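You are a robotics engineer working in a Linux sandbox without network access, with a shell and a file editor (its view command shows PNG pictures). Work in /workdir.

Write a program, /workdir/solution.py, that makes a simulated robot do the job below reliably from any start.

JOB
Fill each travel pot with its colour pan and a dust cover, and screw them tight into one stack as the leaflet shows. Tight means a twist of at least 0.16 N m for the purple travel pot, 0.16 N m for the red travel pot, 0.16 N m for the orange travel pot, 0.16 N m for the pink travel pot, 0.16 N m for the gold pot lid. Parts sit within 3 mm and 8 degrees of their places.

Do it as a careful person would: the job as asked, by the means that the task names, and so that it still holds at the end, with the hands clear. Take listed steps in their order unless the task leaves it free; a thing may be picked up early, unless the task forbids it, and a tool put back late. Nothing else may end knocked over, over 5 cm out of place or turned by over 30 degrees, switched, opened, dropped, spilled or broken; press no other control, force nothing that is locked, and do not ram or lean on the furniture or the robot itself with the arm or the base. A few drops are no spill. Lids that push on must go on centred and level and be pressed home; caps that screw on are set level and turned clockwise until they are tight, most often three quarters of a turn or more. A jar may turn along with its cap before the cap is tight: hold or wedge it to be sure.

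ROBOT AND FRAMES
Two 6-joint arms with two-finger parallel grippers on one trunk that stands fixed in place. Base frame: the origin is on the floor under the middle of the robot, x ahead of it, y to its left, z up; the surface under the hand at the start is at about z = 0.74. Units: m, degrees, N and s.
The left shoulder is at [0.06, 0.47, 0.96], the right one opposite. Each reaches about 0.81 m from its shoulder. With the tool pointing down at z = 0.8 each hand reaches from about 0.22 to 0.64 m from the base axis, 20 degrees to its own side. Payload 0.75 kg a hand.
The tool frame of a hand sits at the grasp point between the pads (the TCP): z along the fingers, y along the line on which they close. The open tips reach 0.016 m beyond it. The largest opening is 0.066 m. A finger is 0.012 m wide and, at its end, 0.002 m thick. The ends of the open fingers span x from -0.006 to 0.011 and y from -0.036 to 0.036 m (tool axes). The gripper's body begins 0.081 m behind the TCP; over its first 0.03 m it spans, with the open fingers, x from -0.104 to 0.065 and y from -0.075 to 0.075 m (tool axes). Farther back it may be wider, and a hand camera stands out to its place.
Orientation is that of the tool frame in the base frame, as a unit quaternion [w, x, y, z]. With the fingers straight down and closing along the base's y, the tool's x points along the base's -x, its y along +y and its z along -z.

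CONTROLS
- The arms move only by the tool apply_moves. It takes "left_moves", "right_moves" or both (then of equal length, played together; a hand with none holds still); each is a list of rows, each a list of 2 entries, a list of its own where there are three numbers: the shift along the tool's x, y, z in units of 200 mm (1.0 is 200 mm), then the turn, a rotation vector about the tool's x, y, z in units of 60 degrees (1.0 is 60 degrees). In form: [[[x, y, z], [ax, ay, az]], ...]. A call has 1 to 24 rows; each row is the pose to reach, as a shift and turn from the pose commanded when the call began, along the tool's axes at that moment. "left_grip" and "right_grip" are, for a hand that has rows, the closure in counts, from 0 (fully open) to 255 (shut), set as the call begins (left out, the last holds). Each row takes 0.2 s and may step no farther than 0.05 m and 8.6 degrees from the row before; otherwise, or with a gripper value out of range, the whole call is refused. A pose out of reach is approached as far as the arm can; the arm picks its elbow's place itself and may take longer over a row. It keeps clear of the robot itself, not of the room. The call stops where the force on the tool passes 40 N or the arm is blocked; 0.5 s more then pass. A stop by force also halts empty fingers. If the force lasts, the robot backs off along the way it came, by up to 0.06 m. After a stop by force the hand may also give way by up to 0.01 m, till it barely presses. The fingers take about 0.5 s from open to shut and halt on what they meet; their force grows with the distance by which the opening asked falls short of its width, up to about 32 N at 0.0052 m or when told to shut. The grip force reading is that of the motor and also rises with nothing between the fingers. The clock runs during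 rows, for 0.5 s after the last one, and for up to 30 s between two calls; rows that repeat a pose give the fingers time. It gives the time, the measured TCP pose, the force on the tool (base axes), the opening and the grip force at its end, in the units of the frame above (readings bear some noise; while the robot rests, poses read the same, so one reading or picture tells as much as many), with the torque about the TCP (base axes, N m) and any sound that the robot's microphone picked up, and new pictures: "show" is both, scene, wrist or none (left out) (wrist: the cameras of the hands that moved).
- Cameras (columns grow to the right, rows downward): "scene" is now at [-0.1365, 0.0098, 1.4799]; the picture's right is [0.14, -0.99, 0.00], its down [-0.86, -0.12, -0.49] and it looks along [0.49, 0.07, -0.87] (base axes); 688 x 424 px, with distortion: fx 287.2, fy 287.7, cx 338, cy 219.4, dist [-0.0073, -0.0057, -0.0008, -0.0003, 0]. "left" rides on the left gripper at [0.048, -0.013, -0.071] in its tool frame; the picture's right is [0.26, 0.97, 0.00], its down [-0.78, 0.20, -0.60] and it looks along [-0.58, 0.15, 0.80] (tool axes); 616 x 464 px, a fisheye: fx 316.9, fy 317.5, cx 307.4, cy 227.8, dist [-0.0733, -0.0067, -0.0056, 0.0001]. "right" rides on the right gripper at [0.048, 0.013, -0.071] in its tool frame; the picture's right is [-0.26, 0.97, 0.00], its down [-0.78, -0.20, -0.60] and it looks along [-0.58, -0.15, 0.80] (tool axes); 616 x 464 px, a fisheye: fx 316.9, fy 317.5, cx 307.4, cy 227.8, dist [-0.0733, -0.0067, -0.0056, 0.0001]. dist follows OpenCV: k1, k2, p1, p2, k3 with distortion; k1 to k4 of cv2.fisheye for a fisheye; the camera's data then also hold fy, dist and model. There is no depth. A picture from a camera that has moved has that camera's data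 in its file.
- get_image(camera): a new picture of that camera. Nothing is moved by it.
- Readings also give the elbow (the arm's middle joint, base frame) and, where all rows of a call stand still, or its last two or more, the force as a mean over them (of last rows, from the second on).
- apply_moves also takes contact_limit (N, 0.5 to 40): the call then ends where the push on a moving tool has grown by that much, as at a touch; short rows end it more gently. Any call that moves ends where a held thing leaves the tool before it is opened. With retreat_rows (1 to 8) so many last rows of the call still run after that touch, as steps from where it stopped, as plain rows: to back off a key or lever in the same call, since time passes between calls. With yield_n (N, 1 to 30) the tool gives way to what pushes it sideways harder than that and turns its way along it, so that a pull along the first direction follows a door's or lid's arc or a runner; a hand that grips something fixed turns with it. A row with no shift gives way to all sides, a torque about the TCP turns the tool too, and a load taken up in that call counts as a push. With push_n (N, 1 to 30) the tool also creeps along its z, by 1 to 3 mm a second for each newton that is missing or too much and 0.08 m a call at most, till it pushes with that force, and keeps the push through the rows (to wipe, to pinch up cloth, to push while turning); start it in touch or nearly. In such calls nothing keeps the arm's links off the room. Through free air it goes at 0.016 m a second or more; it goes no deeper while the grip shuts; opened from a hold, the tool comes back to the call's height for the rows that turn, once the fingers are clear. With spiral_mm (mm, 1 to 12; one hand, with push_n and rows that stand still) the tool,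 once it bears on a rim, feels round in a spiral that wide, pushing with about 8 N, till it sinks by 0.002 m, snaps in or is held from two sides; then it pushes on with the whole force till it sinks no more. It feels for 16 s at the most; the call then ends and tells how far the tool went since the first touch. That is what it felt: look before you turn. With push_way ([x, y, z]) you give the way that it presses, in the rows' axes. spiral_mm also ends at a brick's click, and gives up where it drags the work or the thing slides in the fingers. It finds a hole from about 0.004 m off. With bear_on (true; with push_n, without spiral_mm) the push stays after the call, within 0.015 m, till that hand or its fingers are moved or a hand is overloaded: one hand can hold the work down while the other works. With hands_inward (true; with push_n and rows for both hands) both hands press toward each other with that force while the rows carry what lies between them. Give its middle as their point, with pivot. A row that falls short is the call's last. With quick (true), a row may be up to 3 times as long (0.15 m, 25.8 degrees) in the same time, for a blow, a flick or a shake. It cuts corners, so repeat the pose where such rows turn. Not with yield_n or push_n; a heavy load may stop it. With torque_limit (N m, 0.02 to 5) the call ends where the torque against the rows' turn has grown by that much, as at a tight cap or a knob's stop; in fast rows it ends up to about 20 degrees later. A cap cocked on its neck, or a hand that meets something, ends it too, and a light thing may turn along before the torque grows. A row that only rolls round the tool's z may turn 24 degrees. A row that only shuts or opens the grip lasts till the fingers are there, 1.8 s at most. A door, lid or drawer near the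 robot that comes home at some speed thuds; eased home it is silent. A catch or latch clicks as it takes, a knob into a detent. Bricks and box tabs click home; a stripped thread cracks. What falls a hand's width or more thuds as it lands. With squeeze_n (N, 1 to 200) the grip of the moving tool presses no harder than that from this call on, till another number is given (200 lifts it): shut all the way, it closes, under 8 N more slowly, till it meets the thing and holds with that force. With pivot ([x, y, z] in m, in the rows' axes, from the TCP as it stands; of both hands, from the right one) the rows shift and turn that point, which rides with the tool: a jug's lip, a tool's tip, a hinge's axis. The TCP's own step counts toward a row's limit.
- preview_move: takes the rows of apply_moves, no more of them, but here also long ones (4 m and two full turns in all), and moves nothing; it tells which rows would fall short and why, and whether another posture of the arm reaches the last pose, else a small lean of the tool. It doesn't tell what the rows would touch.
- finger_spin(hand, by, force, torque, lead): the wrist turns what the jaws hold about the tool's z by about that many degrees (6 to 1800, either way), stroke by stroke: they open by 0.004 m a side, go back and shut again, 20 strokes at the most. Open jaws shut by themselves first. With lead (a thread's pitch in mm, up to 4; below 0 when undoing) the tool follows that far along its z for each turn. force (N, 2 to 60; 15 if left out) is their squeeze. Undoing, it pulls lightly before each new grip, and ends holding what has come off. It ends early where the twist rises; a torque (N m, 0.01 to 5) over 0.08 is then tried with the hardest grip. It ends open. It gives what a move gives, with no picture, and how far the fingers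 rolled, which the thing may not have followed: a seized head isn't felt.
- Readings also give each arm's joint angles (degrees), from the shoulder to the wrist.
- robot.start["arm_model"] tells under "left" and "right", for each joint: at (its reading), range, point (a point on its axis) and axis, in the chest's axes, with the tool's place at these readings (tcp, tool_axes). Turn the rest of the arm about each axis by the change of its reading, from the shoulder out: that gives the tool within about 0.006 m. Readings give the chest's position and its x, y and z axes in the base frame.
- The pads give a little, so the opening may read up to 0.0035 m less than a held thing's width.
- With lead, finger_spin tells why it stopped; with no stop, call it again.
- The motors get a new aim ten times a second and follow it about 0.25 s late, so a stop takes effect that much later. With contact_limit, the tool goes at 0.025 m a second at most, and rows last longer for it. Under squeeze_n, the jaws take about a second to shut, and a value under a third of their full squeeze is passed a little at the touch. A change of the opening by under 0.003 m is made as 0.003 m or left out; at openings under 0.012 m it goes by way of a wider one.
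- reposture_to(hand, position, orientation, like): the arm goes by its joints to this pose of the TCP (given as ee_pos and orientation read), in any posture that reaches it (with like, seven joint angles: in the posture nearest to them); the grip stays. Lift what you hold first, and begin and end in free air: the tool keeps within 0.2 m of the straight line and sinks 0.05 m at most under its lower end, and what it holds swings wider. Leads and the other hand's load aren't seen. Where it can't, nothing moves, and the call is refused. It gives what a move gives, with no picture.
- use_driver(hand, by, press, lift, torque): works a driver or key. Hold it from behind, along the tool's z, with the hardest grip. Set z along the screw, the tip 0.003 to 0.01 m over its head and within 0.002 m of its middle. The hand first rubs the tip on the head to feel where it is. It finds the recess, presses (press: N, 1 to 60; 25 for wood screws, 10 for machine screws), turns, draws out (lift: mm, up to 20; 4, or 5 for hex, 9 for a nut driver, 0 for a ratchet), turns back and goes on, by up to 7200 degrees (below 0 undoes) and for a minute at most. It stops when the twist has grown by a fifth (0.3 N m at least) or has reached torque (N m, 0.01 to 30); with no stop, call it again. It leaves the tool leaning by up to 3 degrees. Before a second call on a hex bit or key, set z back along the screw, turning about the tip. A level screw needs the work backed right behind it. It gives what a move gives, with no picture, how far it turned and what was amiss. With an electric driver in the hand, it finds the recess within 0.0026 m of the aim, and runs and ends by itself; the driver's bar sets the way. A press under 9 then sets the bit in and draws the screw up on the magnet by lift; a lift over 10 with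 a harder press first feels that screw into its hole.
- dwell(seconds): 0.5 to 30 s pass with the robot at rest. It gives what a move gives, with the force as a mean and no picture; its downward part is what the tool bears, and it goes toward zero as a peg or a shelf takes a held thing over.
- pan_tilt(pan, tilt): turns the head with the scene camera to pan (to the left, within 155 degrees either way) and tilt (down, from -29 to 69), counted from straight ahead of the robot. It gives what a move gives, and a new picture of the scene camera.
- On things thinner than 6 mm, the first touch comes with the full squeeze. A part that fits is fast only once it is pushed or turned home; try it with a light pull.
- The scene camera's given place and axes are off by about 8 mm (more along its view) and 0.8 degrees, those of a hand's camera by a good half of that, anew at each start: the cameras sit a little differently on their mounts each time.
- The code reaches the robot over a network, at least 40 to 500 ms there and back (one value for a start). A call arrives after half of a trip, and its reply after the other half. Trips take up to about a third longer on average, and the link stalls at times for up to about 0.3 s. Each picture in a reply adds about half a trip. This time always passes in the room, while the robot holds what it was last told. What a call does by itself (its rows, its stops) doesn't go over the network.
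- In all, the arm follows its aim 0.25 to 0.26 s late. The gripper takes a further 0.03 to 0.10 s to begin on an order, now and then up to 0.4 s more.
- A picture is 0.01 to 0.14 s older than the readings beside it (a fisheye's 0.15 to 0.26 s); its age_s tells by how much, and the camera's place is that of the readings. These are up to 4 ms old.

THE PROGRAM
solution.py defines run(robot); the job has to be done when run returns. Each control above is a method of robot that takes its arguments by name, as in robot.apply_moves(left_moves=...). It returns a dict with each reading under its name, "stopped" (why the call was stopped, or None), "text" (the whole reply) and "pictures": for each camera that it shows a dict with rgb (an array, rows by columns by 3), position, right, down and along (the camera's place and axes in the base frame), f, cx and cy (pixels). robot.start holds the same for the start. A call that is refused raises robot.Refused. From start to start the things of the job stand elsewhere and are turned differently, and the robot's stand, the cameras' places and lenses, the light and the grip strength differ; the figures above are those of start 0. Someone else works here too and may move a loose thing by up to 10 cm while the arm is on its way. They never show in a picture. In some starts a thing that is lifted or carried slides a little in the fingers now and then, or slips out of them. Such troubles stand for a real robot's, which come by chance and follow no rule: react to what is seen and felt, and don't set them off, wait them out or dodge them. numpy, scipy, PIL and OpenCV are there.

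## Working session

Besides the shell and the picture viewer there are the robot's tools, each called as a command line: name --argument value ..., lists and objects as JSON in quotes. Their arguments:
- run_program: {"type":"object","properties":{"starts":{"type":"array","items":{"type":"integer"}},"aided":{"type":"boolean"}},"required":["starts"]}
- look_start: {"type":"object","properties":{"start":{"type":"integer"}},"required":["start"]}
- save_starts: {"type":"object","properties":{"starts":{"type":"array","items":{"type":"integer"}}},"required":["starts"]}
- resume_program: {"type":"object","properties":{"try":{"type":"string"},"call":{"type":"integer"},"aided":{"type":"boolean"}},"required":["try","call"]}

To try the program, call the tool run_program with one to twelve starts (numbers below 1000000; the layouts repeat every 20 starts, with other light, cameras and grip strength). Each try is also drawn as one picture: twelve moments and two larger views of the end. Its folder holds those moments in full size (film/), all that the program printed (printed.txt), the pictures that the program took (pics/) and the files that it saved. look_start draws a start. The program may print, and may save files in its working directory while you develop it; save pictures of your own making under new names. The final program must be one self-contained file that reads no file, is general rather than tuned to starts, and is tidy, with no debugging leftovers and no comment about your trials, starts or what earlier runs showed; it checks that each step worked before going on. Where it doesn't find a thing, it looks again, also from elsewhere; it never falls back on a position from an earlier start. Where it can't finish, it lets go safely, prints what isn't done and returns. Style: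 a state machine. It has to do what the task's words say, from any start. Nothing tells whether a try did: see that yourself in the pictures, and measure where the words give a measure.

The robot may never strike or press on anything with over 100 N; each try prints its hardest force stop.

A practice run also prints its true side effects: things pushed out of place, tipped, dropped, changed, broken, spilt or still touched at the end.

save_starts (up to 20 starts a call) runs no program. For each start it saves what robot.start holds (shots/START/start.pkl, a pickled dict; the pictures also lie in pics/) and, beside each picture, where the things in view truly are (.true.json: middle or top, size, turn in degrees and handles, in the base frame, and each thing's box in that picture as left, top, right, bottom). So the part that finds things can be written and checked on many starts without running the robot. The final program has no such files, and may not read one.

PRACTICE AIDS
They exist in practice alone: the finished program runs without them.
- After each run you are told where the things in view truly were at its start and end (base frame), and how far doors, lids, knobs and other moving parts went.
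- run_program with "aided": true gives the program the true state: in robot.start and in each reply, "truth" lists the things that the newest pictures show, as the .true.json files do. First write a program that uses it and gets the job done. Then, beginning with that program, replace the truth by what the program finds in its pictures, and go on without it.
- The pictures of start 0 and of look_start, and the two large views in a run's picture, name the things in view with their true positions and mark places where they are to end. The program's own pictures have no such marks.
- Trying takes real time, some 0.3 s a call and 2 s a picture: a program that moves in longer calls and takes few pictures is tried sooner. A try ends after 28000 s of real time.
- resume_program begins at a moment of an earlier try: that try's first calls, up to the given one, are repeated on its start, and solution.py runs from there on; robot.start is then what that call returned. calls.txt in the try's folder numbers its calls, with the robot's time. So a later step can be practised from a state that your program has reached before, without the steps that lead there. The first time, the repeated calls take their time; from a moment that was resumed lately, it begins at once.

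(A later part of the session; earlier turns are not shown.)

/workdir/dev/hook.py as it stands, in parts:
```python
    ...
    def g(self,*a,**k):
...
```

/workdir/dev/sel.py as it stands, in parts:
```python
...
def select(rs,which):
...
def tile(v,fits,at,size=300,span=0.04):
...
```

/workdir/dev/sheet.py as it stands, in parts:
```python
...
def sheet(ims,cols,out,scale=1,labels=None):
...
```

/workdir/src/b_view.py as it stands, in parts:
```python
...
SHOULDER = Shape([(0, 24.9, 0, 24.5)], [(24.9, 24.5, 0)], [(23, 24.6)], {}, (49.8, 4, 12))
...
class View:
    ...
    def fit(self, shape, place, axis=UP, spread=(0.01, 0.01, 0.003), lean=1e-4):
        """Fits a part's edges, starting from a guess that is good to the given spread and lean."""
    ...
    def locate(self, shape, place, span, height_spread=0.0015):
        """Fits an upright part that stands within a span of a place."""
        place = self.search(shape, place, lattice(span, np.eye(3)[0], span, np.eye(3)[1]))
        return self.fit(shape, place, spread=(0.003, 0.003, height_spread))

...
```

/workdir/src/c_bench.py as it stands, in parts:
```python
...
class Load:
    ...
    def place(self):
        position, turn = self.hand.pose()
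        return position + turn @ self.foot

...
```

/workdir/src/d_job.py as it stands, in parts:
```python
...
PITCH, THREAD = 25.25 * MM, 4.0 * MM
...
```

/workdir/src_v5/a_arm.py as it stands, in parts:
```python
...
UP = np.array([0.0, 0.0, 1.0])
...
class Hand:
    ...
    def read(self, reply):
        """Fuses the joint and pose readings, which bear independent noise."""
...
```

run_program --starts '[202,390,319,321,315,372,379,206]' --aided true

```text
start 202: the program ran to its end; ended at 1301 s after 531 calls; force stops 0; side effects: none; picture: runs/034_start202/film.png
truly, at the start (base frame, m): black balm pot middle [0.527, -0.206, 0.756], turned 162.0 degrees; purple colour pan middle [0.48, 0.055, 0.745], turned 74.0 degrees; dust cover middle [0.416, 0.056, 0.745], turned 34.0 degrees; red colour pan middle [0.304, 0.079, 0.745], turned 124.0 degrees; dust cover middle [0.571, -0.033, 0.745], turned -93.0 degrees; orange colour pan middle [0.363, -0.187, 0.745], turned 141.0 degrees; dust cover middle [0.364, -0.264, 0.745], turned -1.0 degrees; pink colour pan middle [0.48, -0.081, 0.745], turned 73.0 degrees; dust cover middle [0.486, -0.012, 0.745], turned 145.0 degrees; purple travel pot middle [0.346, -0.089, 0.756], turned -2.0 degrees; red travel pot middle [0.471, 0.219, 0.756], turned -118.0 degrees; orange travel pot middle [0.569, 0.17, 0.756], turned -58.0 degrees; pink travel pot middle [0.371, 0.207, 0.756], turned 70.0 degrees; gold pot lid middle [0.462, 0.132, 0.746], turned -130.0 degrees; micellar water bottle middle [0.328, -0.32, 0.791], turned -90.0 degrees; cotton pad jar middle [0.478, -0.315, 0.773], turned -90.0 degrees
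truly, at the end (base frame, m): black balm pot middle [0.341, 0.205, 0.756], turned -139.0 degrees; purple travel pot middle [0.341, 0.205, 0.781], turned -62.0 degrees; red travel pot middle [0.341, 0.205, 0.806], turned 175.0 degrees; orange travel pot middle [0.341, 0.205, 0.831], turned -119.0 degrees; pink travel pot middle [0.341, 0.205, 0.857], turned 21.0 degrees; gold pot lid middle [0.341, 0.205, 0.872], turned -170.0 degrees; micellar water bottle middle [0.328, -0.32, 0.791], turned -90.0 degrees; white bottle cap middle [0.398, -0.32, 0.749], turned -90.0 degrees; bamboo caddy middle [0.428, -0.475, 0.756], turned -90.0 degrees; cotton pad jar middle [0.478, -0.315, 0.773], turned -90.0 degrees; toss basket middle [0.508, 0.535, 0.768], turned -90.0 degrees; pink lip cream middle [0.463, 0.655, 0.773], turned -98.0 degrees; bamboo jar lid middle [0.568, -0.31, 0.747], turned -90.0 degrees; face brush middle [0.623, -0.41, 0.787], turned -90.0 degrees
Trouble after 0 of 13 steps: the black pot is not where it was
Trouble after 0 of 13 steps: no proper hold
The stack is filled and tight.
done 13 calls 531 views 87 real 1929

start 390: the program ran to its end; ended at 1073 s after 476 calls; force stops 0; side effects: none; picture: runs/034_start390/film.png
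truly, at the start (base frame, m): black balm pot middle [0.459, 0.011, 0.756], turned -76.0 degrees; purple colour pan middle [0.555, 0.027, 0.745], turned 1.0 degrees; dust cover middle [0.516, -0.316, 0.745], turned 55.0 degrees; red colour pan middle [0.543, -0.055, 0.745], turned -125.0 degrees; dust cover middle [0.317, -0.257, 0.745], turned -105.0 degrees; orange colour pan middle [0.545, -0.135, 0.745], turned -149.0 degrees; dust cover middle [0.307, -0.054, 0.745], turned -28.0 degrees; pink colour pan middle [0.501, -0.197, 0.745], turned -77.0 degrees; dust cover middle [0.408, -0.067, 0.745], turned -131.0 degrees; purple travel pot middle [0.339, 0.122, 0.756], turned 132.0 degrees; red travel pot middle [0.472, 0.184, 0.756], turned 100.0 degrees; orange travel pot middle [0.401, -0.178, 0.756], turned 66.0 degrees; pink travel pot middle [0.629, 0.167, 0.756], turned 180.0 degrees; gold pot lid middle [0.309, -0.16, 0.746], turned -50.0 degrees; toss basket middle [0.508, 0.435, 0.768], turned -90.0 degrees; pink lip cream middle [0.463, 0.555, 0.773], turned -98.0 degrees
truly, at the end (base frame, m): black balm pot middle [0.405, -0.054, 0.756], turned 11.0 degrees; dust cover middle [0.404, -0.053, 0.867], turned 15.0 degrees; purple travel pot middle [0.405, -0.054, 0.781], turned 132.0 degrees; red travel pot middle [0.405, -0.054, 0.806], turned -173.0 degrees; orange travel pot middle [0.405, -0.054, 0.831], turned -68.0 degrees; pink travel pot middle [0.405, -0.054, 0.857], turned -18.0 degrees; gold pot lid middle [0.405, -0.054, 0.872], turned -162.0 degrees; micellar water bottle middle [0.328, -0.42, 0.791], turned -90.0 degrees; white bottle cap middle [0.398, -0.42, 0.749], turned -90.0 degrees; cotton pad jar middle [0.478, -0.415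, 0.773], turned -90.0 degrees; toss basket middle [0.508, 0.435, 0.768], turned -90.0 degrees; pink lip cream middle [0.463, 0.555, 0.773], turned -98.0 degrees; bamboo caddy middle [0.428, -0.575, 0.756], turned -90.0 degrees; purple lip cream middle [0.463, 0.62, 0.773], turned -88.0 degrees; brown lip cream middle [0.538, 0.555, 0.789], turned -83.0 degrees; bamboo jar lid middle [0.568, -0.41, 0.747], turned -90.0 degrees
The stack is filled and tight.
done 13 calls 476 views 70 real 1698

start 319: the program ran to its end; ended at 934 s after 471 calls; force stops 0; side effects: none; picture: runs/034_start319/film.png
truly, at the start (base frame, m): black balm pot middle [0.385, -0.016, 0.756], turned -95.0 degrees; purple colour pan middle [0.321, 0.055, 0.745], turned 16.0 degrees; dust cover middle [0.635, -0.059, 0.745], turned 176.0 degrees; red colour pan middle [0.402, -0.121, 0.745], turned 168.0 degrees; dust cover middle [0.561, -0.124, 0.745], turned -171.0 degrees; orange colour pan middle [0.489, -0.151, 0.745], turned 76.0 degrees; dust cover middle [0.488, -0.282, 0.745], turned 161.0 degrees; pink colour pan middle [0.51, 0.029, 0.745], turned 168.0 degrees; dust cover middle [0.407, -0.233, 0.745], turned -45.0 degrees; purple travel pot middle [0.586, 0.036, 0.756], turned 0.0 degrees; red travel pot middle [0.351, 0.156, 0.756], turned -41.0 degrees; orange travel pot middle [0.628, 0.12, 0.756], turned 37.0 degrees; pink travel pot middle [0.536, 0.155, 0.756], turned 37.0 degrees; gold pot lid middle [0.415, 0.064, 0.746], turned 34.0 degrees; micellar water bottle middle [0.378, -0.37, 0.791], turned -90.0 degrees; white bottle cap middle [0.448, -0.37, 0.749], turned -90.0 degrees
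truly, at the end (base frame, m): black balm pot middle [0.37, -0.033, 0.756], turned 20.0 degrees; purple travel pot middle [0.37, -0.033, 0.781], turned 58.0 degrees; red travel pot middle [0.37, -0.033, 0.806], turned 166.0 degrees; orange travel pot middle [0.37, -0.033, 0.831], turned -14.0 degrees; pink travel pot middle [0.37, -0.033, 0.857], turned -5.0 degrees; gold pot lid middle [0.37, -0.033, 0.872], turned 15.0 degrees; micellar water bottle middle [0.378, -0.37, 0.791], turned -90.0 degrees; white bottle cap middle [0.448, -0.37, 0.749], turned -90.0 degrees; cotton pad jar middle [0.528, -0.365, 0.773], turned -90.0 degrees; bamboo caddy middle [0.478, -0.525, 0.756], turned -90.0 degrees; toss basket middle [0.558, 0.485, 0.768], turned -90.0 degrees
The stack is filled and tight.
done 13 calls 471 views 69 real 1566

start 321: the program ran to its end; ended at 911 s after 439 calls; force stops 0; side effects: none; picture: runs/034_start321/film.png
truly, at the start (base frame, m): black balm pot middle [0.333, -0.113, 0.756], turned 122.0 degrees; purple colour pan middle [0.607, 0.036, 0.745], turned -15.0 degrees; dust cover middle [0.66, -0.095, 0.745], turned 35.0 degrees; red colour pan middle [0.345, 0.083, 0.745], turned -162.0 degrees; dust cover middle [0.568, -0.051, 0.745], turned -90.0 degrees; orange colour pan middle [0.552, -0.131, 0.745], turned -5.0 degrees; dust cover middle [0.376, -0.342, 0.745], turned -83.0 degrees; pink colour pan middle [0.454, -0.28, 0.745], turned 142.0 degrees; dust cover middle [0.344, -0.257, 0.745], turned 16.0 degrees; purple travel pot middle [0.475, -0.154, 0.756], turned -106.0 degrees; red travel pot middle [0.359, 0.001, 0.756], turned 175.0 degrees; orange travel pot middle [0.63, -0.19,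 0.756], turned -85.0 degrees; pink travel pot middle [0.447, 0.068, 0.756], turned 173.0 degrees; gold pot lid middle [0.449, -0.073, 0.746], turned -124.0 degrees; micellar water bottle middle [0.378, -0.47, 0.791], turned -90.0 degrees; white bottle cap middle [0.448, -0.47, 0.749], turned -90.0 degrees
truly, at the end (base frame, m): black balm pot middle [0.335, -0.141, 0.756], turned 47.0 degrees; pink colour pan middle [0.336, -0.14, 0.856], turned 120.0 degrees; purple travel pot middle [0.335, -0.141, 0.781], turned 164.0 degrees; red travel pot middle [0.335, -0.141, 0.806], turned 72.0 degrees; orange travel pot middle [0.335, -0.141, 0.831], turned -149.0 degrees; pink travel pot middle [0.335, -0.141, 0.857], turned 73.0 degrees; gold pot lid middle [0.335, -0.141, 0.872], turned 170.0 degrees; micellar water bottle middle [0.378, -0.47, 0.791], turned -90.0 degrees; white bottle cap middle [0.448, -0.47, 0.749], turned -90.0 degrees; pink lip cream middle [0.513, 0.505, 0.773], turned -98.0 degrees; cotton pad jar middle [0.528, -0.465, 0.773], turned -90.0 degrees; toss basket middle [0.558, 0.385, 0.768], turned -90.0 degrees; brown lip cream middle [0.588, 0.505, 0.789], turned -83.0 degrees; bamboo caddy middle [0.478, -0.625, 0.756], turned -90.0 degrees; orange lip cream middle [0.588, 0.57, 0.789], turned -93.0 degrees
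Trouble after 9 of 13 steps: the pink pot is not where it was
The stack is filled and tight.
done 13 calls 439 views 76 real 1550

start 315: the program ran to its end; ended at 1088 s after 450 calls; force stops 0; side effects: none; picture: runs/034_start315/film.png
truly, at the start (base frame, m): black balm pot middle [0.503, -0.09, 0.756], turned 146.0 degrees; purple colour pan middle [0.587, -0.074, 0.745], turned -172.0 degrees; dust cover middle [0.457, -0.188, 0.745], turned 161.0 degrees; red colour pan middle [0.409, -0.046, 0.745], turned -2.0 degrees; dust cover middle [0.546, -0.21, 0.745], turned 127.0 degrees; orange colour pan middle [0.408, -0.311, 0.745], turned -87.0 degrees; dust cover middle [0.405, 0.084, 0.745], turned -2.0 degrees; pink colour pan middle [0.314, -0.295, 0.745], turned -168.0 degrees; dust cover middle [0.312, -0.193, 0.745], turned 133.0 degrees; purple travel pot middle [0.34, 0.064, 0.756], turned -102.0 degrees; red travel pot middle [0.298, 0.146, 0.756], turned -131.0 degrees; orange travel pot middle [0.481, 0.139, 0.756], turned -95.0 degrees; pink travel pot middle [0.485, 0.032, 0.756], turned 61.0 degrees; gold pot lid middle [0.29, -0.029, 0.746], turned 16.0 degrees; toss basket middle [0.508, 0.435, 0.768], turned -90.0 degrees; micellar water bottle middle [0.328, -0.42, 0.791], turned -90.0 degrees
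truly, at the end (base frame, m): black balm pot middle [0.333, -0.159, 0.756], turned 115.0 degrees; dust cover middle [0.333, -0.159, 0.867], turned -28.0 degrees; purple travel pot middle [0.333, -0.159, 0.781], turned 160.0 degrees; red travel pot middle [0.333, -0.159, 0.806], turned 145.0 degrees; orange travel pot middle [0.333, -0.159, 0.831], turned -160.0 degrees; pink travel pot middle [0.333, -0.159, 0.857], turned 6.0 degrees; gold pot lid middle [0.333, -0.159, 0.872], turned -37.0 degrees; micellar water bottle middle [0.328, -0.42, 0.791], turned -90.0 degrees; white bottle cap middle [0.398, -0.42, 0.749], turned -90.0 degrees; cotton pad jar middle [0.478, -0.415, 0.773], turned -90.0 degrees; toss basket middle [0.508, 0.435, 0.768], turned -90.0 degrees; pink lip cream middle [0.463, 0.555, 0.773], turned -98.0 degrees; bamboo caddy middle [0.428, -0.575, 0.756], turned -90.0 degrees; purple lip cream middle [0.463, 0.62, 0.773], turned -88.0 degrees; brown lip cream middle [0.538, 0.555, 0.789], turned -83.0 degrees; bamboo jar lid middle [0.568, -0.41, 0.747], turned -90.0 degrees
Trouble after 8 of 13 steps: the cover is not where it was
The stack is filled and tight.
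done 13 calls 450 views 80 real 1669

start 372: the program ran to its end; ended at 941 s after 453 calls; force stops 0; side effects: none; picture: runs/034_start372/film.png
truly, at the start (base frame, m): black balm pot middle [0.391, -0.157, 0.756], turned 6.0 degrees; purple colour pan middle [0.532, -0.006, 0.745], turned 137.0 degrees; dust cover middle [0.353, 0.181, 0.745], turned -87.0 degrees; red colour pan middle [0.392, 0.083, 0.745], turned 68.0 degrees; dust cover middle [0.587, -0.098, 0.745], turned -171.0 degrees; orange colour pan middle [0.29, -0.079, 0.745], turned 167.0 degrees; dust cover middle [0.523, -0.11, 0.745], turned -81.0 degrees; pink colour pan middle [0.312, 0.09, 0.745], turned -36.0 degrees; dust cover middle [0.384, -0.068, 0.745], turned 23.0 degrees; purple travel pot middle [0.559, 0.233, 0.756], turned 59.0 degrees; red travel pot middle [0.467, 0.082, 0.756], turned -125.0 degrees; orange travel pot middle [0.424, 0.231, 0.756], turned -162.0 degrees; pink travel pot middle [0.3, 0.268, 0.756], turned -179.0 degrees; gold pot lid middle [0.418, 0.345, 0.746], turned 141.0 degrees; micellar water bottle middle [0.328, -0.27, 0.791], turned -90.0 degrees; white bottle cap middle [0.398, -0.27, 0.749], turned -90.0 degrees
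truly, at the end (base frame, m): black balm pot middle [0.351, 0.189, 0.756], turned 53.0 degrees; purple travel pot middle [0.351, 0.189, 0.781], turned -31.0 degrees; red travel pot middle [0.351, 0.189, 0.806], turned 53.0 degrees; orange travel pot middle [0.351, 0.189, 0.831], turned 102.0 degrees; pink travel pot middle [0.351, 0.189, 0.857], turned 176.0 degrees; gold pot lid middle [0.351, 0.189, 0.872], turned 81.0 degrees; micellar water bottle middle [0.328, -0.27, 0.791], turned -90.0 degrees; white bottle cap middle [0.398, -0.27, 0.749], turned -90.0 degrees; bamboo caddy middle [0.428, -0.425, 0.756], turned -90.0 degrees; cotton pad jar middle [0.478, -0.265, 0.773], turned -90.0 degrees; toss basket middle [0.508, 0.585, 0.768], turned -90.0 degrees; bamboo jar lid middle [0.568, -0.26, 0.747], turned -90.0 degrees; face brush middle [0.623, -0.36, 0.787], turned -90.0 degrees; pink lip cream middle [0.463, 0.705, 0.773], turned -98.0 degrees
Trouble after 3 of 13 steps: the red pot is not where it was
The stack is filled and tight.
done 13 calls 453 views 76 real 1532

start 379: the program ran to its end; ended at 1055 s after 495 calls; force stops 0; side effects: none; picture: runs/034_start379/film.png
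truly, at the start (base frame, m): black balm pot middle [0.385, -0.016, 0.756], turned -95.0 degrees; purple colour pan middle [0.321, 0.055, 0.745], turned 16.0 degrees; dust cover middle [0.635, -0.059, 0.745], turned 176.0 degrees; red colour pan middle [0.402, -0.121, 0.745], turned 168.0 degrees; dust cover middle [0.561, -0.124, 0.745], turned -171.0 degrees; orange colour pan middle [0.489, -0.151, 0.745], turned 76.0 degrees; dust cover middle [0.488, -0.282, 0.745], turned 161.0 degrees; pink colour pan middle [0.51, 0.029, 0.745], turned 168.0 degrees; dust cover middle [0.407, -0.233, 0.745], turned -45.0 degrees; purple travel pot middle [0.586, 0.036, 0.756], turned 0.0 degrees; red travel pot middle [0.351, 0.156, 0.756], turned -41.0 degrees; orange travel pot middle [0.628, 0.12, 0.756], turned 37.0 degrees; pink travel pot middle [0.536, 0.155, 0.756], turned 37.0 degrees; gold pot lid middle [0.415, 0.064, 0.746], turned 34.0 degrees; micellar water bottle middle [0.378, -0.37, 0.791], turned -90.0 degrees; white bottle cap middle [0.448, -0.37, 0.749], turned -90.0 degrees
truly, at the end (base frame, m): black balm pot middle [0.366, -0.031, 0.756], turned -156.0 degrees; purple travel pot middle [0.366, -0.031, 0.781], turned -115.0 degrees; red travel pot middle [0.366, -0.031, 0.806], turned -158.0 degrees; orange travel pot middle [0.366, -0.031, 0.831], turned -3.0 degrees; pink travel pot middle [0.366, -0.031, 0.857], turned 3.0 degrees; gold pot lid middle [0.366, -0.031, 0.872], turned 41.0 degrees; micellar water bottle middle [0.378, -0.37, 0.791], turned -90.0 degrees; white bottle cap middle [0.448, -0.37, 0.749], turned -90.0 degrees; cotton pad jar middle [0.528, -0.365, 0.773], turned -90.0 degrees; bamboo caddy middle [0.478, -0.525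, 0.756], turned -90.0 degrees; toss basket middle [0.558, 0.485, 0.768], turned -90.0 degrees
Trouble after 5 of 13 steps: no proper hold
Trouble after 10 of 13 steps: the pink pan is not in its place
The stack is filled and tight.
done 13 calls 495 views 91 real 1721

start 206: the program ran to its end; ended at 946 s after 470 calls; force stops 0; side effects: none; picture: runs/034_start206/film.png
truly, at the start (base frame, m): black balm pot middle [0.349, 0.034, 0.756], turned 28.0 degrees; purple colour pan middle [0.422, -0.055, 0.745], turned 53.0 degrees; dust cover middle [0.412, -0.146, 0.745], turned -176.0 degrees; red colour pan middle [0.356, -0.055, 0.745], turned 4.0 degrees; dust cover middle [0.277, 0.115, 0.745], turned -16.0 degrees; orange colour pan middle [0.592, 0.071, 0.745], turned -89.0 degrees; dust cover middle [0.473, 0.087, 0.745], turned -162.0 degrees; pink colour pan middle [0.482, -0.168, 0.745], turned -116.0 degrees; dust cover middle [0.325, -0.136, 0.745], turned 107.0 degrees; purple travel pot middle [0.399, 0.143, 0.756], turned 86.0 degrees; red travel pot middle [0.497, 0.169, 0.756], turned -33.0 degrees; orange travel pot middle [0.31, 0.196, 0.756], turned -34.0 degrees; pink travel pot middle [0.298, 0.29, 0.756], turned -95.0 degrees; gold pot lid middle [0.517, -0.013, 0.746], turned -142.0 degrees; micellar water bottle middle [0.328, -0.32, 0.791], turned -90.0 degrees; white bottle cap middle [0.398, -0.32, 0.749], turned -90.0 degrees
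truly, at the end (base frame, m): black balm pot middle [0.364, 0.054, 0.756], turned -52.0 degrees; purple travel pot middle [0.364, 0.054, 0.781], turned -35.0 degrees; red travel pot middle [0.364, 0.054, 0.806], turned -153.0 degrees; orange travel pot middle [0.364, 0.054, 0.831], turned -128.0 degrees; pink travel pot middle [0.364, 0.054, 0.857], turned -150.0 degrees; gold pot lid middle [0.364, 0.054, 0.872], turned -118.0 degrees; micellar water bottle middle [0.328, -0.32, 0.791], turned -90.0 degrees; white bottle cap middle [0.398, -0.32, 0.749], turned -90.0 degrees; bamboo caddy middle [0.428, -0.475, 0.756], turned -90.0 degrees; cotton pad jar middle [0.478, -0.315, 0.773], turned -90.0 degrees; toss basket middle [0.508, 0.535, 0.768], turned -90.0 degrees; pink lip cream middle [0.463, 0.655, 0.773], turned -98.0 degrees; bamboo jar lid middle [0.568, -0.31, 0.747], turned -90.0 degrees; face brush middle [0.623, -0.41, 0.787], turned -90.0 degrees
The stack is filled and tight.
done 13 calls 470 views 67 real 1604
```

```bash
cd /workdir && cat dev/sum.py; for r in 202 379; do echo == $r; grep -n -B14 -A3 "TROUBLE \(no proper\|the pink pan\)" runs/034_start$r/trace.txt | grep -v "miss \[" | cut -c1-230; done
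```

```text
import sys,re,glob
def summ(path):
    out=[];cur=None
    for l in open(path):
        l=l.rstrip()
        m=re.match(r'([A-Z_]+) (\d+) (.*?) ?real',l)
        if m:
            if m.group(1) in('FETCH','LOOK_AT_STACK'): continue
            cur=[f'{m.group(1)}{m.group(2)} {m.group(3)}'.strip()]; out.append(cur); n=0; continue
        if cur is None: continue
        m=re.match(r'\s+held: support (\S+) foot \[(.*?)\] d \[(.*?)\] axis \[(.*?)\] was \[(.*?)\]',l)
        if m:
            d=list(map(float,m.group(3).split())); a=list(map(float,m.group(4).split())); w=list(map(float,m.group(5).split()))
            cur.append('held%s d(%.1f,%.1f) a(%.1f,%.1f)'%(m.group(1),d[0],d[2],a[0]-w[0],a[1]-w[1])); continue
        m=re.match(r'\s+(find_top|find_part): support (\S+) .* moved \[(.*?)\]',l)
        if m: cur.append('%s%s(%s)'%(m.group(1)[5:],m.group(2),','.join('%.1f'%float(x) for x in m.group(3).split()))); continue
        m=re.match(r'\s+filling: support (\S+) \[(.*?)\]',l)
        if m: cur.append('fill%s(%s)'%(m.group(1),','.join('%.1f'%float(x) for x in m.group(2).split()))); continue
        m=re.match(r'\s+roll (\S+) lag (\S+)',l)
        if m:
            a,g=float(m.group(1)),float(m.group(2))
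            if a>0: cur.append('%.1f'%g if a<=20 else 'R%.1f'%g)
            elif a<-20: cur.append('|')
            continue
        if l.startswith(('TROUBLE','site','NOTE')): cur.append(l)
        m=re.match(r'\s+#\d+.*\] +(\[?[\'"].*|[a-zA-Z].*)$',l)
        if m and not m.group(1).startswith('M ['): cur.append('!'+m.group(1)[:160])
    return out
for p in sorted(glob.glob(f'runs/{sys.argv[1]}*/trace.txt')):
    print('==',p)
    for c in summ(p):
        s=' '.join(c)
        if len(sys.argv)<3 or re.search(sys.argv[2],s): print(s)
== 202
223-  #84 270.8 l st [331.62 201.16 789.43 150.57  -0.13] w 48.8 F [-1.8, 2.1, 12.4] M [0.04, 0.23, -0.01]  
224-STRAIGHTEN 0  real 350
225-RUN_DOWN 0  real 350
226-  #85 272.3 l st [331.49 200.97 789.39 150.55  -0.13] w 48.8 F [-0.6, 0.0, 14.8] M [0.14, 0.33, -0.1]  
227-  #86 276.2 l st [ 332.02  201.5   787.26 -148.83   -0.11] w 48.6 F [-1.4, 0.8, 8.5] M [-0.15, -0.02, -0.06]  
228-     roll 300 lag 0.58
229-  #87 277.6 l st [ 332.15  201.37  787.52 -148.91   -0.08] w 48.6 F [-0.7, 0.4, 0.9] M [-0.07, -0.02, -0.07]  
230-HOLD 0  real 363
231-  #88 281.3 r st [484.73  -1.14 940.65   0.04  90.12] w 64.2 F [-4.0, -5.4, 3.9] M [-0.19, 0.09, 0.05]  
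232-  #89 283.8 l st [ 333.59  200.83  864.21 -148.78   -0.37] w 48.6 F [3.1, -2.3, -0.2] M [0.06, 0.21, 0.0]  
234-  #90 288.6 r st [330.65 195.69 823.87  -0.11  89.68] w 64.2 F [-0.6, 0.7, -0.6] M [-0.02, 0.02, -0.04]  
236-  #91 290.4 r st [330.84 195.64 824.28   0.02  89.79] w 0.0 F [-0.4, -0.4, -0.8] M [-0.16, 0.12, -0.06]  
237:TROUBLE no proper hold
238-RECOVER 0  real 379
239-  #92 291.5 l st [ 333.2   200.97  864.06 -148.87   -0.38] w 48.6 F [2.8, -2.4, -0.6] M [0.05, 0.17, -0.01]  
240-  #93 293.4 r st [331.09 195.37 823.94   0.12  89.67] w 66.0 F [1.3, 0.9, -1.2] M [0.17, -0.11, 0.0]  
== 379
427-   view 32 right cover [371 -28 791] t0 y-51 | red pan [371 -30 806] t0 y174 | red pot [371 -29 806] t0 y-128
428-   find_top: support 0.93 [370.42 -29.1  789.66] moved [-0.06  0.43 -0.84]
429-   filling: support 0.98 [ 0.66 -0.82  9.53]
430-FETCH 5  real 578
431-PICK 5 right cover real 578
432-  #184 396.3 r st [ 487.48 -281.05  806.94  -39.97   -0.05] w 66.0 F [6.4, 2.8, -0.6] M [0.06, 0.06, -0.04]  
434-   view 33 right cover [371 -28 791] t0 y-51 | red pan [371 -30 806] t0 y174 | red pot [371 -29 806] t0 y-128
435-   find_part: support 1.00 [ 487.18 -281.61  739.91] moved [ 0.29 -0.77 -0.09]
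436-  #185 398.5 r st [ 487.97 -281.46  759.72  -39.9     0.  ] w 27.0 F [7.4, 3.5, -1.9] M [-0.05, 0.17, -0.05]  
438-  #186 399.9 r st [ 487.86 -281.7   759.62  -39.91    0.07] w 27.0 F [5.0, 1.2, -1.7] M [0.02, 0.04, -0.02]  
440-  #187 400.9 r st [ 487.81 -281.69  759.61  -39.91    0.07] w 0.0 F [3.5, 0.7, -1.7] M [0.05, 0.04, -0.01]  
441:TROUBLE no proper hold
442-RECOVER 5  real 588
443-FREE 5 right real 588
444-  #188 402.3 r st [ 487.29 -281.94  759.6   -39.91   -0.07] w 8.0 F [0.8, 0.6, 0.1] M [-0.02, 0.21, -0.05]  
--
897-  #379 810.3 r st [370.29 -27.38 896.34  15.24   0.39] w 34.4 F [-0.7, 0.3, -1.9] M [0.09, -0.21, 0.05]  
899-  #380 811.7 r st [369.14 -28.26 894.74  14.98  -0.1 ] w 34.4 F [2.9, 4.9, -1.1] M [-0.11, 0.1, 0.02]  
901-  #381 813.4 r st [370.05 -28.04 889.24  15.04   0.08] w 34.4 F [5.6, 7.6, 0.3] M [-0.27, 0.05, 0.0]  
903-  #382 815.3 r st [370.39 -28.3  889.04  15.08   0.09] w 43.4 F [4.0, 5.8, 1.1] M [-0.11, 0.18, -0.02]  
904-  #383 817.1 r st [370.4  -27.46 911.52  15.08   0.35] w 43.4 F [8.0, 10.6, 1.6] M [-0.09, 0.22, 0.01]  
906-INSPECT 10  real 1326
907-  #384 818.9 r st [379.45  -0.49 916.14  14.93   0.05] w 66.0 F [9.4, 13.5, 1.9] M [-0.24, 0.0, -0.03]  
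909-   view 68 right cover [369 -29 842] t0 y-157 | pink pan [370 -28 856] t0 y-161 | pink pot [369 -29 857] t0 y14
910-NOTE find_top failed
911:TROUBLE the pink pan is not in its place
912-RECOVER 10  real 1331
913-FREE 10 right real 1331
914-  #385 819.8 r st [379.38  -0.4  915.79  14.93   0.07] w 66.0 F [9.6, 13.0, 2.9] M [-0.25, 0.02, -0.02]  
```

```bash
cd /workdir && python3 dev/sum.py 034_start202 | sed -n 1,32p | cut -c1-260; sed -n 205,262p runs/034_start202/trace.txt | grep -v "miss \[" | cut -c1-200; python3 dev/sum.py 034_start379 | grep -A8 "PICK5" | cut -c1-420
```

```text
== runs/034_start202/trace.txt
SURVEY0
CHOOSE_SITE0 site [0.33 0.2  0.74] left
CLEAR_SITE0
STAGE0 pink pot
PICK0 left pink pot part0.88(-0.7,-0.5,-1.2)
PUT0 left held0.96 d(-1.1,0.9) a(0.3,0.5)
CLEAR_SITE0
STAGE0 black pot
PICK0 right black pot TROUBLE the black pot is not where it was
RECOVER0
FREE0 right
SEARCH0 NOTE [('cover', [575, -26]), ('cover', [489, -5]), ('cover', [418, 60]), ('black pot', [482, -174]), ('pink pan', [483, -76]), ('purple pan', [482, 60]), ('purple pot', [349, -84]), ('pink pot', [350, 11]), ('red pan', [306, 82]), ('lid', [464, 136]), 
CHOOSE_SITE0 site [0.33 0.2  0.74] left
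CLEAR_SITE0
STAGE0 black pot
PICK0 right black pot part0.84(-0.0,0.3,0.6)
PUT0 right held0.85 d(-0.6,-0.2) a(0.3,0.9)
CLEAR_SITE0
PICK0 left black pot part0.91(0.3,-0.9,0.5)
PUT0 left held0.91 d(1.1,0.9) a(0.2,0.2)
CLEAR_SITE0
STAGE0 purple pot
PICK0 left purple pot part0.99(-0.2,-0.8,0.9)
PUT0 left held0.95 d(-1.0,-0.3) a(0.5,0.5)
PICK0 left purple pot part0.90(-0.4,3.1,-0.3)
SET_ON0 held0.91 d(-0.5,0.8) a(0.4,-0.1) top1.00(1.2,2.4,-0.7)
STRAIGHTEN0
RUN_DOWN0 R0.6
HOLD0 TROUBLE no proper hold
RECOVER0
TRY_THREAD0 top1.00(-3.1,0.1,-0.3)
SET_ON 0  real 317
  #77 255.1 l st [343.62 170.87 810.37  87.66  -0.11] w 48.8 F [7.2, -6.4, -3.9] M [0.14, 0.09, -0.05]  
  #78 259.4 l st [321.41 228.97 813.61 150.21   0.06] w 48.8 F [-0.1, -0.2, -1.0] M [0.08, 0.2, 0.01]  
   view 32 left black pot [328 200 756] t0 y-151 | purple pot [319 226 810] t1 y178
   held: support 0.91 foot [-0.    0.14 20.31] d [-0.54  0.14  0.79] axis [0.32 0.02] was [-0.06  0.07]
   find_top: support 1.00 [331.25 202.36 739.29] moved [ 1.25  2.36 -0.71]
  #79 262.0 l st [329.84 203.48 793.77 150.14   0.13] w 48.8 F [-3.0, 2.8, -1.9] M [-0.14, -0.1, 0.03]  
  #80 263.8 l st [331.13 203.68 794.06 150.08   0.11] w 48.8 F [-0.3, 2.3, -1.1] M [-0.12, -0.16, -0.01]  
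  #81 265.6 l st [331.39 201.33 794.78 149.8   -0.25] w 48.8 F [3.1, -2.1, -1.3] M [0.1, 0.2, 0.01]  
  #82 267.4 l st [331.09 202.55 794.68 149.98   0.11] w 48.8 F [0.3, -1.1, 0.4] M [0.05, 0.17, 0.03]  
  #83 269.4 l st [331.61 200.91 790.68 150.28  -0.3 ] w 48.8 F [0.4, -0.9, 2.0] M [0.01, 0.05, -0.05]  
  #84 270.8 l st [331.62 201.16 789.43 150.57  -0.13] w 48.8 F [-1.8, 2.1, 12.4] M [0.04, 0.23, -0.01]  
STRAIGHTEN 0  real 350
RUN_DOWN 0  real 350
  #85 272.3 l st [331.49 200.97 789.39 150.55  -0.13] w 48.8 F [-0.6, 0.0, 14.8] M [0.14, 0.33, -0.1]  
  #86 276.2 l st [ 332.02  201.5   787.26 -148.83   -0.11] w 48.6 F [-1.4, 0.8, 8.5] M [-0.15, -0.02, -0.06]  
     roll 300 lag 0.58
  #87 277.6 l st [ 332.15  201.37  787.52 -148.91   -0.08] w 48.6 F [-0.7, 0.4, 0.9] M [-0.07, -0.02, -0.07]  
HOLD 0  real 363
  #88 281.3 r st [484.73  -1.14 940.65   0.04  90.12] w 64.2 F [-4.0, -5.4, 3.9] M [-0.19, 0.09, 0.05]  
  #89 283.8 l st [ 333.59  200.83  864.21 -148.78   -0.37] w 48.6 F [3.1, -2.3, -0.2] M [0.06, 0.21, 0.0]  
  #90 288.6 r st [330.65 195.69 823.87  -0.11  89.68] w 64.2 F [-0.6, 0.7, -0.6] M [-0.02, 0.02, -0.04]  
  #91 290.4 r st [330.84 195.64 824.28   0.02  89.79] w 0.0 F [-0.4, -0.4, -0.8] M [-0.16, 0.12, -0.06]  
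TROUBLE no proper hold
RECOVER 0  real 379
  #92 291.5 l st [ 333.2   200.97  864.06 -148.87   -0.38] w 48.6 F [2.8, -2.4, -0.6] M [0.05, 0.17, -0.01]  
  #93 293.4 r st [331.09 195.37 823.94   0.12  89.67] w 66.0 F [1.3, 0.9, -1.2] M [0.17, -0.11, 0.0]  
  #94 298.2 r st [485.82  -0.5  935.22   0.19  89.9 ] w 66.0 F [0.5, 0.2, -1.1] M [-0.13, 0.0, 0.03]  
  #95 300.9 l st [ 332.11  202.41  788.69 -148.97    0.01] w 48.4 F [2.3, -2.6, -0.6] M [0.03, 0.15, -0.01]  
TRY_THREAD 0  real 394
  #96 302.9 l st [ 332.41  201.77  799.81 -149.09    0.06] w 48.4 F [1.6, -1.7, -1.4] M [0.16, 0.18, -0.01]  
  #97 304.1 l st [ 332.57  201.51  799.84 -149.06   -0.01] w 48.4 F [1.3, -1.6, -1.6] M [0.11, 0.04, -0.05]  
  #98 307.8 r st [ 252.84 -399.35 1020.75    0.24    0.45] w 66.0 F [6.2, 3.6, 0.4] M [0.03, -0.17, -0.03]  
  #99 310.7 l st [ 302.88  210.87  839.58 -149.31   -0.07] w 48.4 F [-1.7, 1.2, -1.0] M [-0.06, -0.08, 0.01]  
   view 33 left black pot [326 199 756] t0 y-81
   find_top: support 1.00 [328.18 202.49 739.7 ] moved [-3.07  0.13 -0.3 ]
SET_ON 0  real 410
  #100 316.1 l st [308.53 216.98 832.   -62.92  -0.2 ] w 48.4 F [-1.0, 0.7, 1.4] M [-0.08, -0.18, -0.01]  
  #101 321.3 l st [316.22 226.58 818.53  89.67  -0.24] w 48.4 F [-0.4, 0.8, 2.6] M [-0.03, -0.1, -0.06]  
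  #102 326.2 l st [319.68 231.61 812.75 149.91   0.22] w 48.4 F [-2.5, 2.3, -2.4] M [-0.12, -0.17, -0.02]  
   view 34 left black pot [326 199 756] t0 y-81 | purple pot [317 228 811] t5 y179
   held: support 0.93 foot [-0.31  0.2  18.31] d [-0.31  0.06 -2.  ] axis [ 4.21 -0.75] was [0.32 0.02]
   find_top: support 1.00 [328.4  202.5  739.03] moved [ 0.23  0.01 -0.97]
  #103 329.0 l st [328.48 204.29 792.46 149.87  -4.52] w 48.4 F [1.4, -1.3, -1.8] M [-0.03, -0.02, -0.06]  
PICK5 right cover part1.00(0.3,-0.8,-0.1) TROUBLE no proper hold
RECOVER5
FREE5 right
REVIEW5 top1.00(-0.3,0.5,-0.7) NOTE find_filling failed NOTE find_stray failed
SEARCH5 NOTE [('pink pan', [508, 27]), ('cover', [559, -123]), ('cover', [633, -59]), ('pink pot', [535, 154]), ('lid', [414, 63]), ('cover', [436, -280]), ('orange pan', [487, -150]), ('orange pot', [628, 117]), ('black pot', [370, -28])]
PICK5 right cover part1.00(1.0,-0.2,-0.1)
FILL5 held0.90 d(0.9,0.2) a(0.4,-0.1) top1.00(0.0,-0.2,-0.7)
INSPECT5 top0.95(0.3,0.4,-1.0) fill0.84(0.8,1.0,20.6)
STAGE6 orange pot
PICK6 left orange pot part0.97(-1.8,1.1,-0.1)
PUT6 left held0.82 d(-0.4,-0.2) a(-0.5,0.0)
PICK6 right orange pot part0.94(-1.1,-1.1,-0.1)
SET_ON6 held0.97 d(-0.1,0.2) a(0.5,0.1) top0.80(-0.1,-0.8,-0.9)
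STRAIGHTEN6
```

```bash
cd /workdir && python3 dev/sum.py 034_start202 | sed -n 33,42p | cut -c1-260; python3 dev/sum.py 034_start379 | grep -A7 "INSPECT10" | cut -c1-300; cat > /tmp/t.py <<'EOF'
exec(open('dev/sel.py').read())
ims=[];names=[]
for v in select(['034_start379'],{67,68,69}):
    L=v.log; v.hand.error=L['error'].copy(); at=L['stack']+4*PITCH*UP
    f=v.locate(SHOULDER,at,0.012,0.003); g=v.fit(SHOULDER,at,spread=(0.003,)*3)
    ims.append(tile(v,[f,g],at+0.022*UP,450,0.045)); names.append(f'{v.id} {f.support:.2f} dz{1000*(f.place[2]-at[2]):.1f} {g.support:.2f}')
sheet(ims,3,'view/a.png',1,names)
EOF
python3 /tmp/t.py
```

```text
SET_ON0 held0.93 d(-0.3,-2.0) a(3.9,-0.8) top1.00(0.2,0.0,-1.0)
STRAIGHTEN0 held0.96 d(-0.7,0.3) a(-0.2,-0.6)
RUN_DOWN0 R0.6
HOLD0
TIGHTEN0 | 0.5 0.6 0.2 0.6 0.2 0.3 0.3 0.3 0.6 0.8 0.8 0.6 1.7 2.0 2.0 2.5 3.9
SET_DOWN0
INSPECT0 top0.83(1.2,-0.7,-0.5)
PICK1 left purple pan part1.00(0.5,0.6,0.3)
FILL1 held0.99 d(-0.2,1.5) a(-0.2,0.6) top1.00(-0.1,0.9,-1.1)
INSPECT1 top0.98(0.4,-0.1,-1.0) fill1.00(1.4,0.1,10.1)
INSPECT10 NOTE find_top failed TROUBLE the pink pan is not in its place
RECOVER10
FREE10 right
REVIEW10 top0.95(0.4,1.0,-2.8) fill1.00(0.3,0.3,11.0)
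SEARCH11 NOTE [('cover', [633, -58]), ('lid', [415, 64]), ('black pot', [369, -27])]
STAGE11 cover
PICK11 right cover part1.00(1.9,-0.4,1.8)
PUT11 right held0.94 d(-0.8,1.0) a(0.2,0.9)
```

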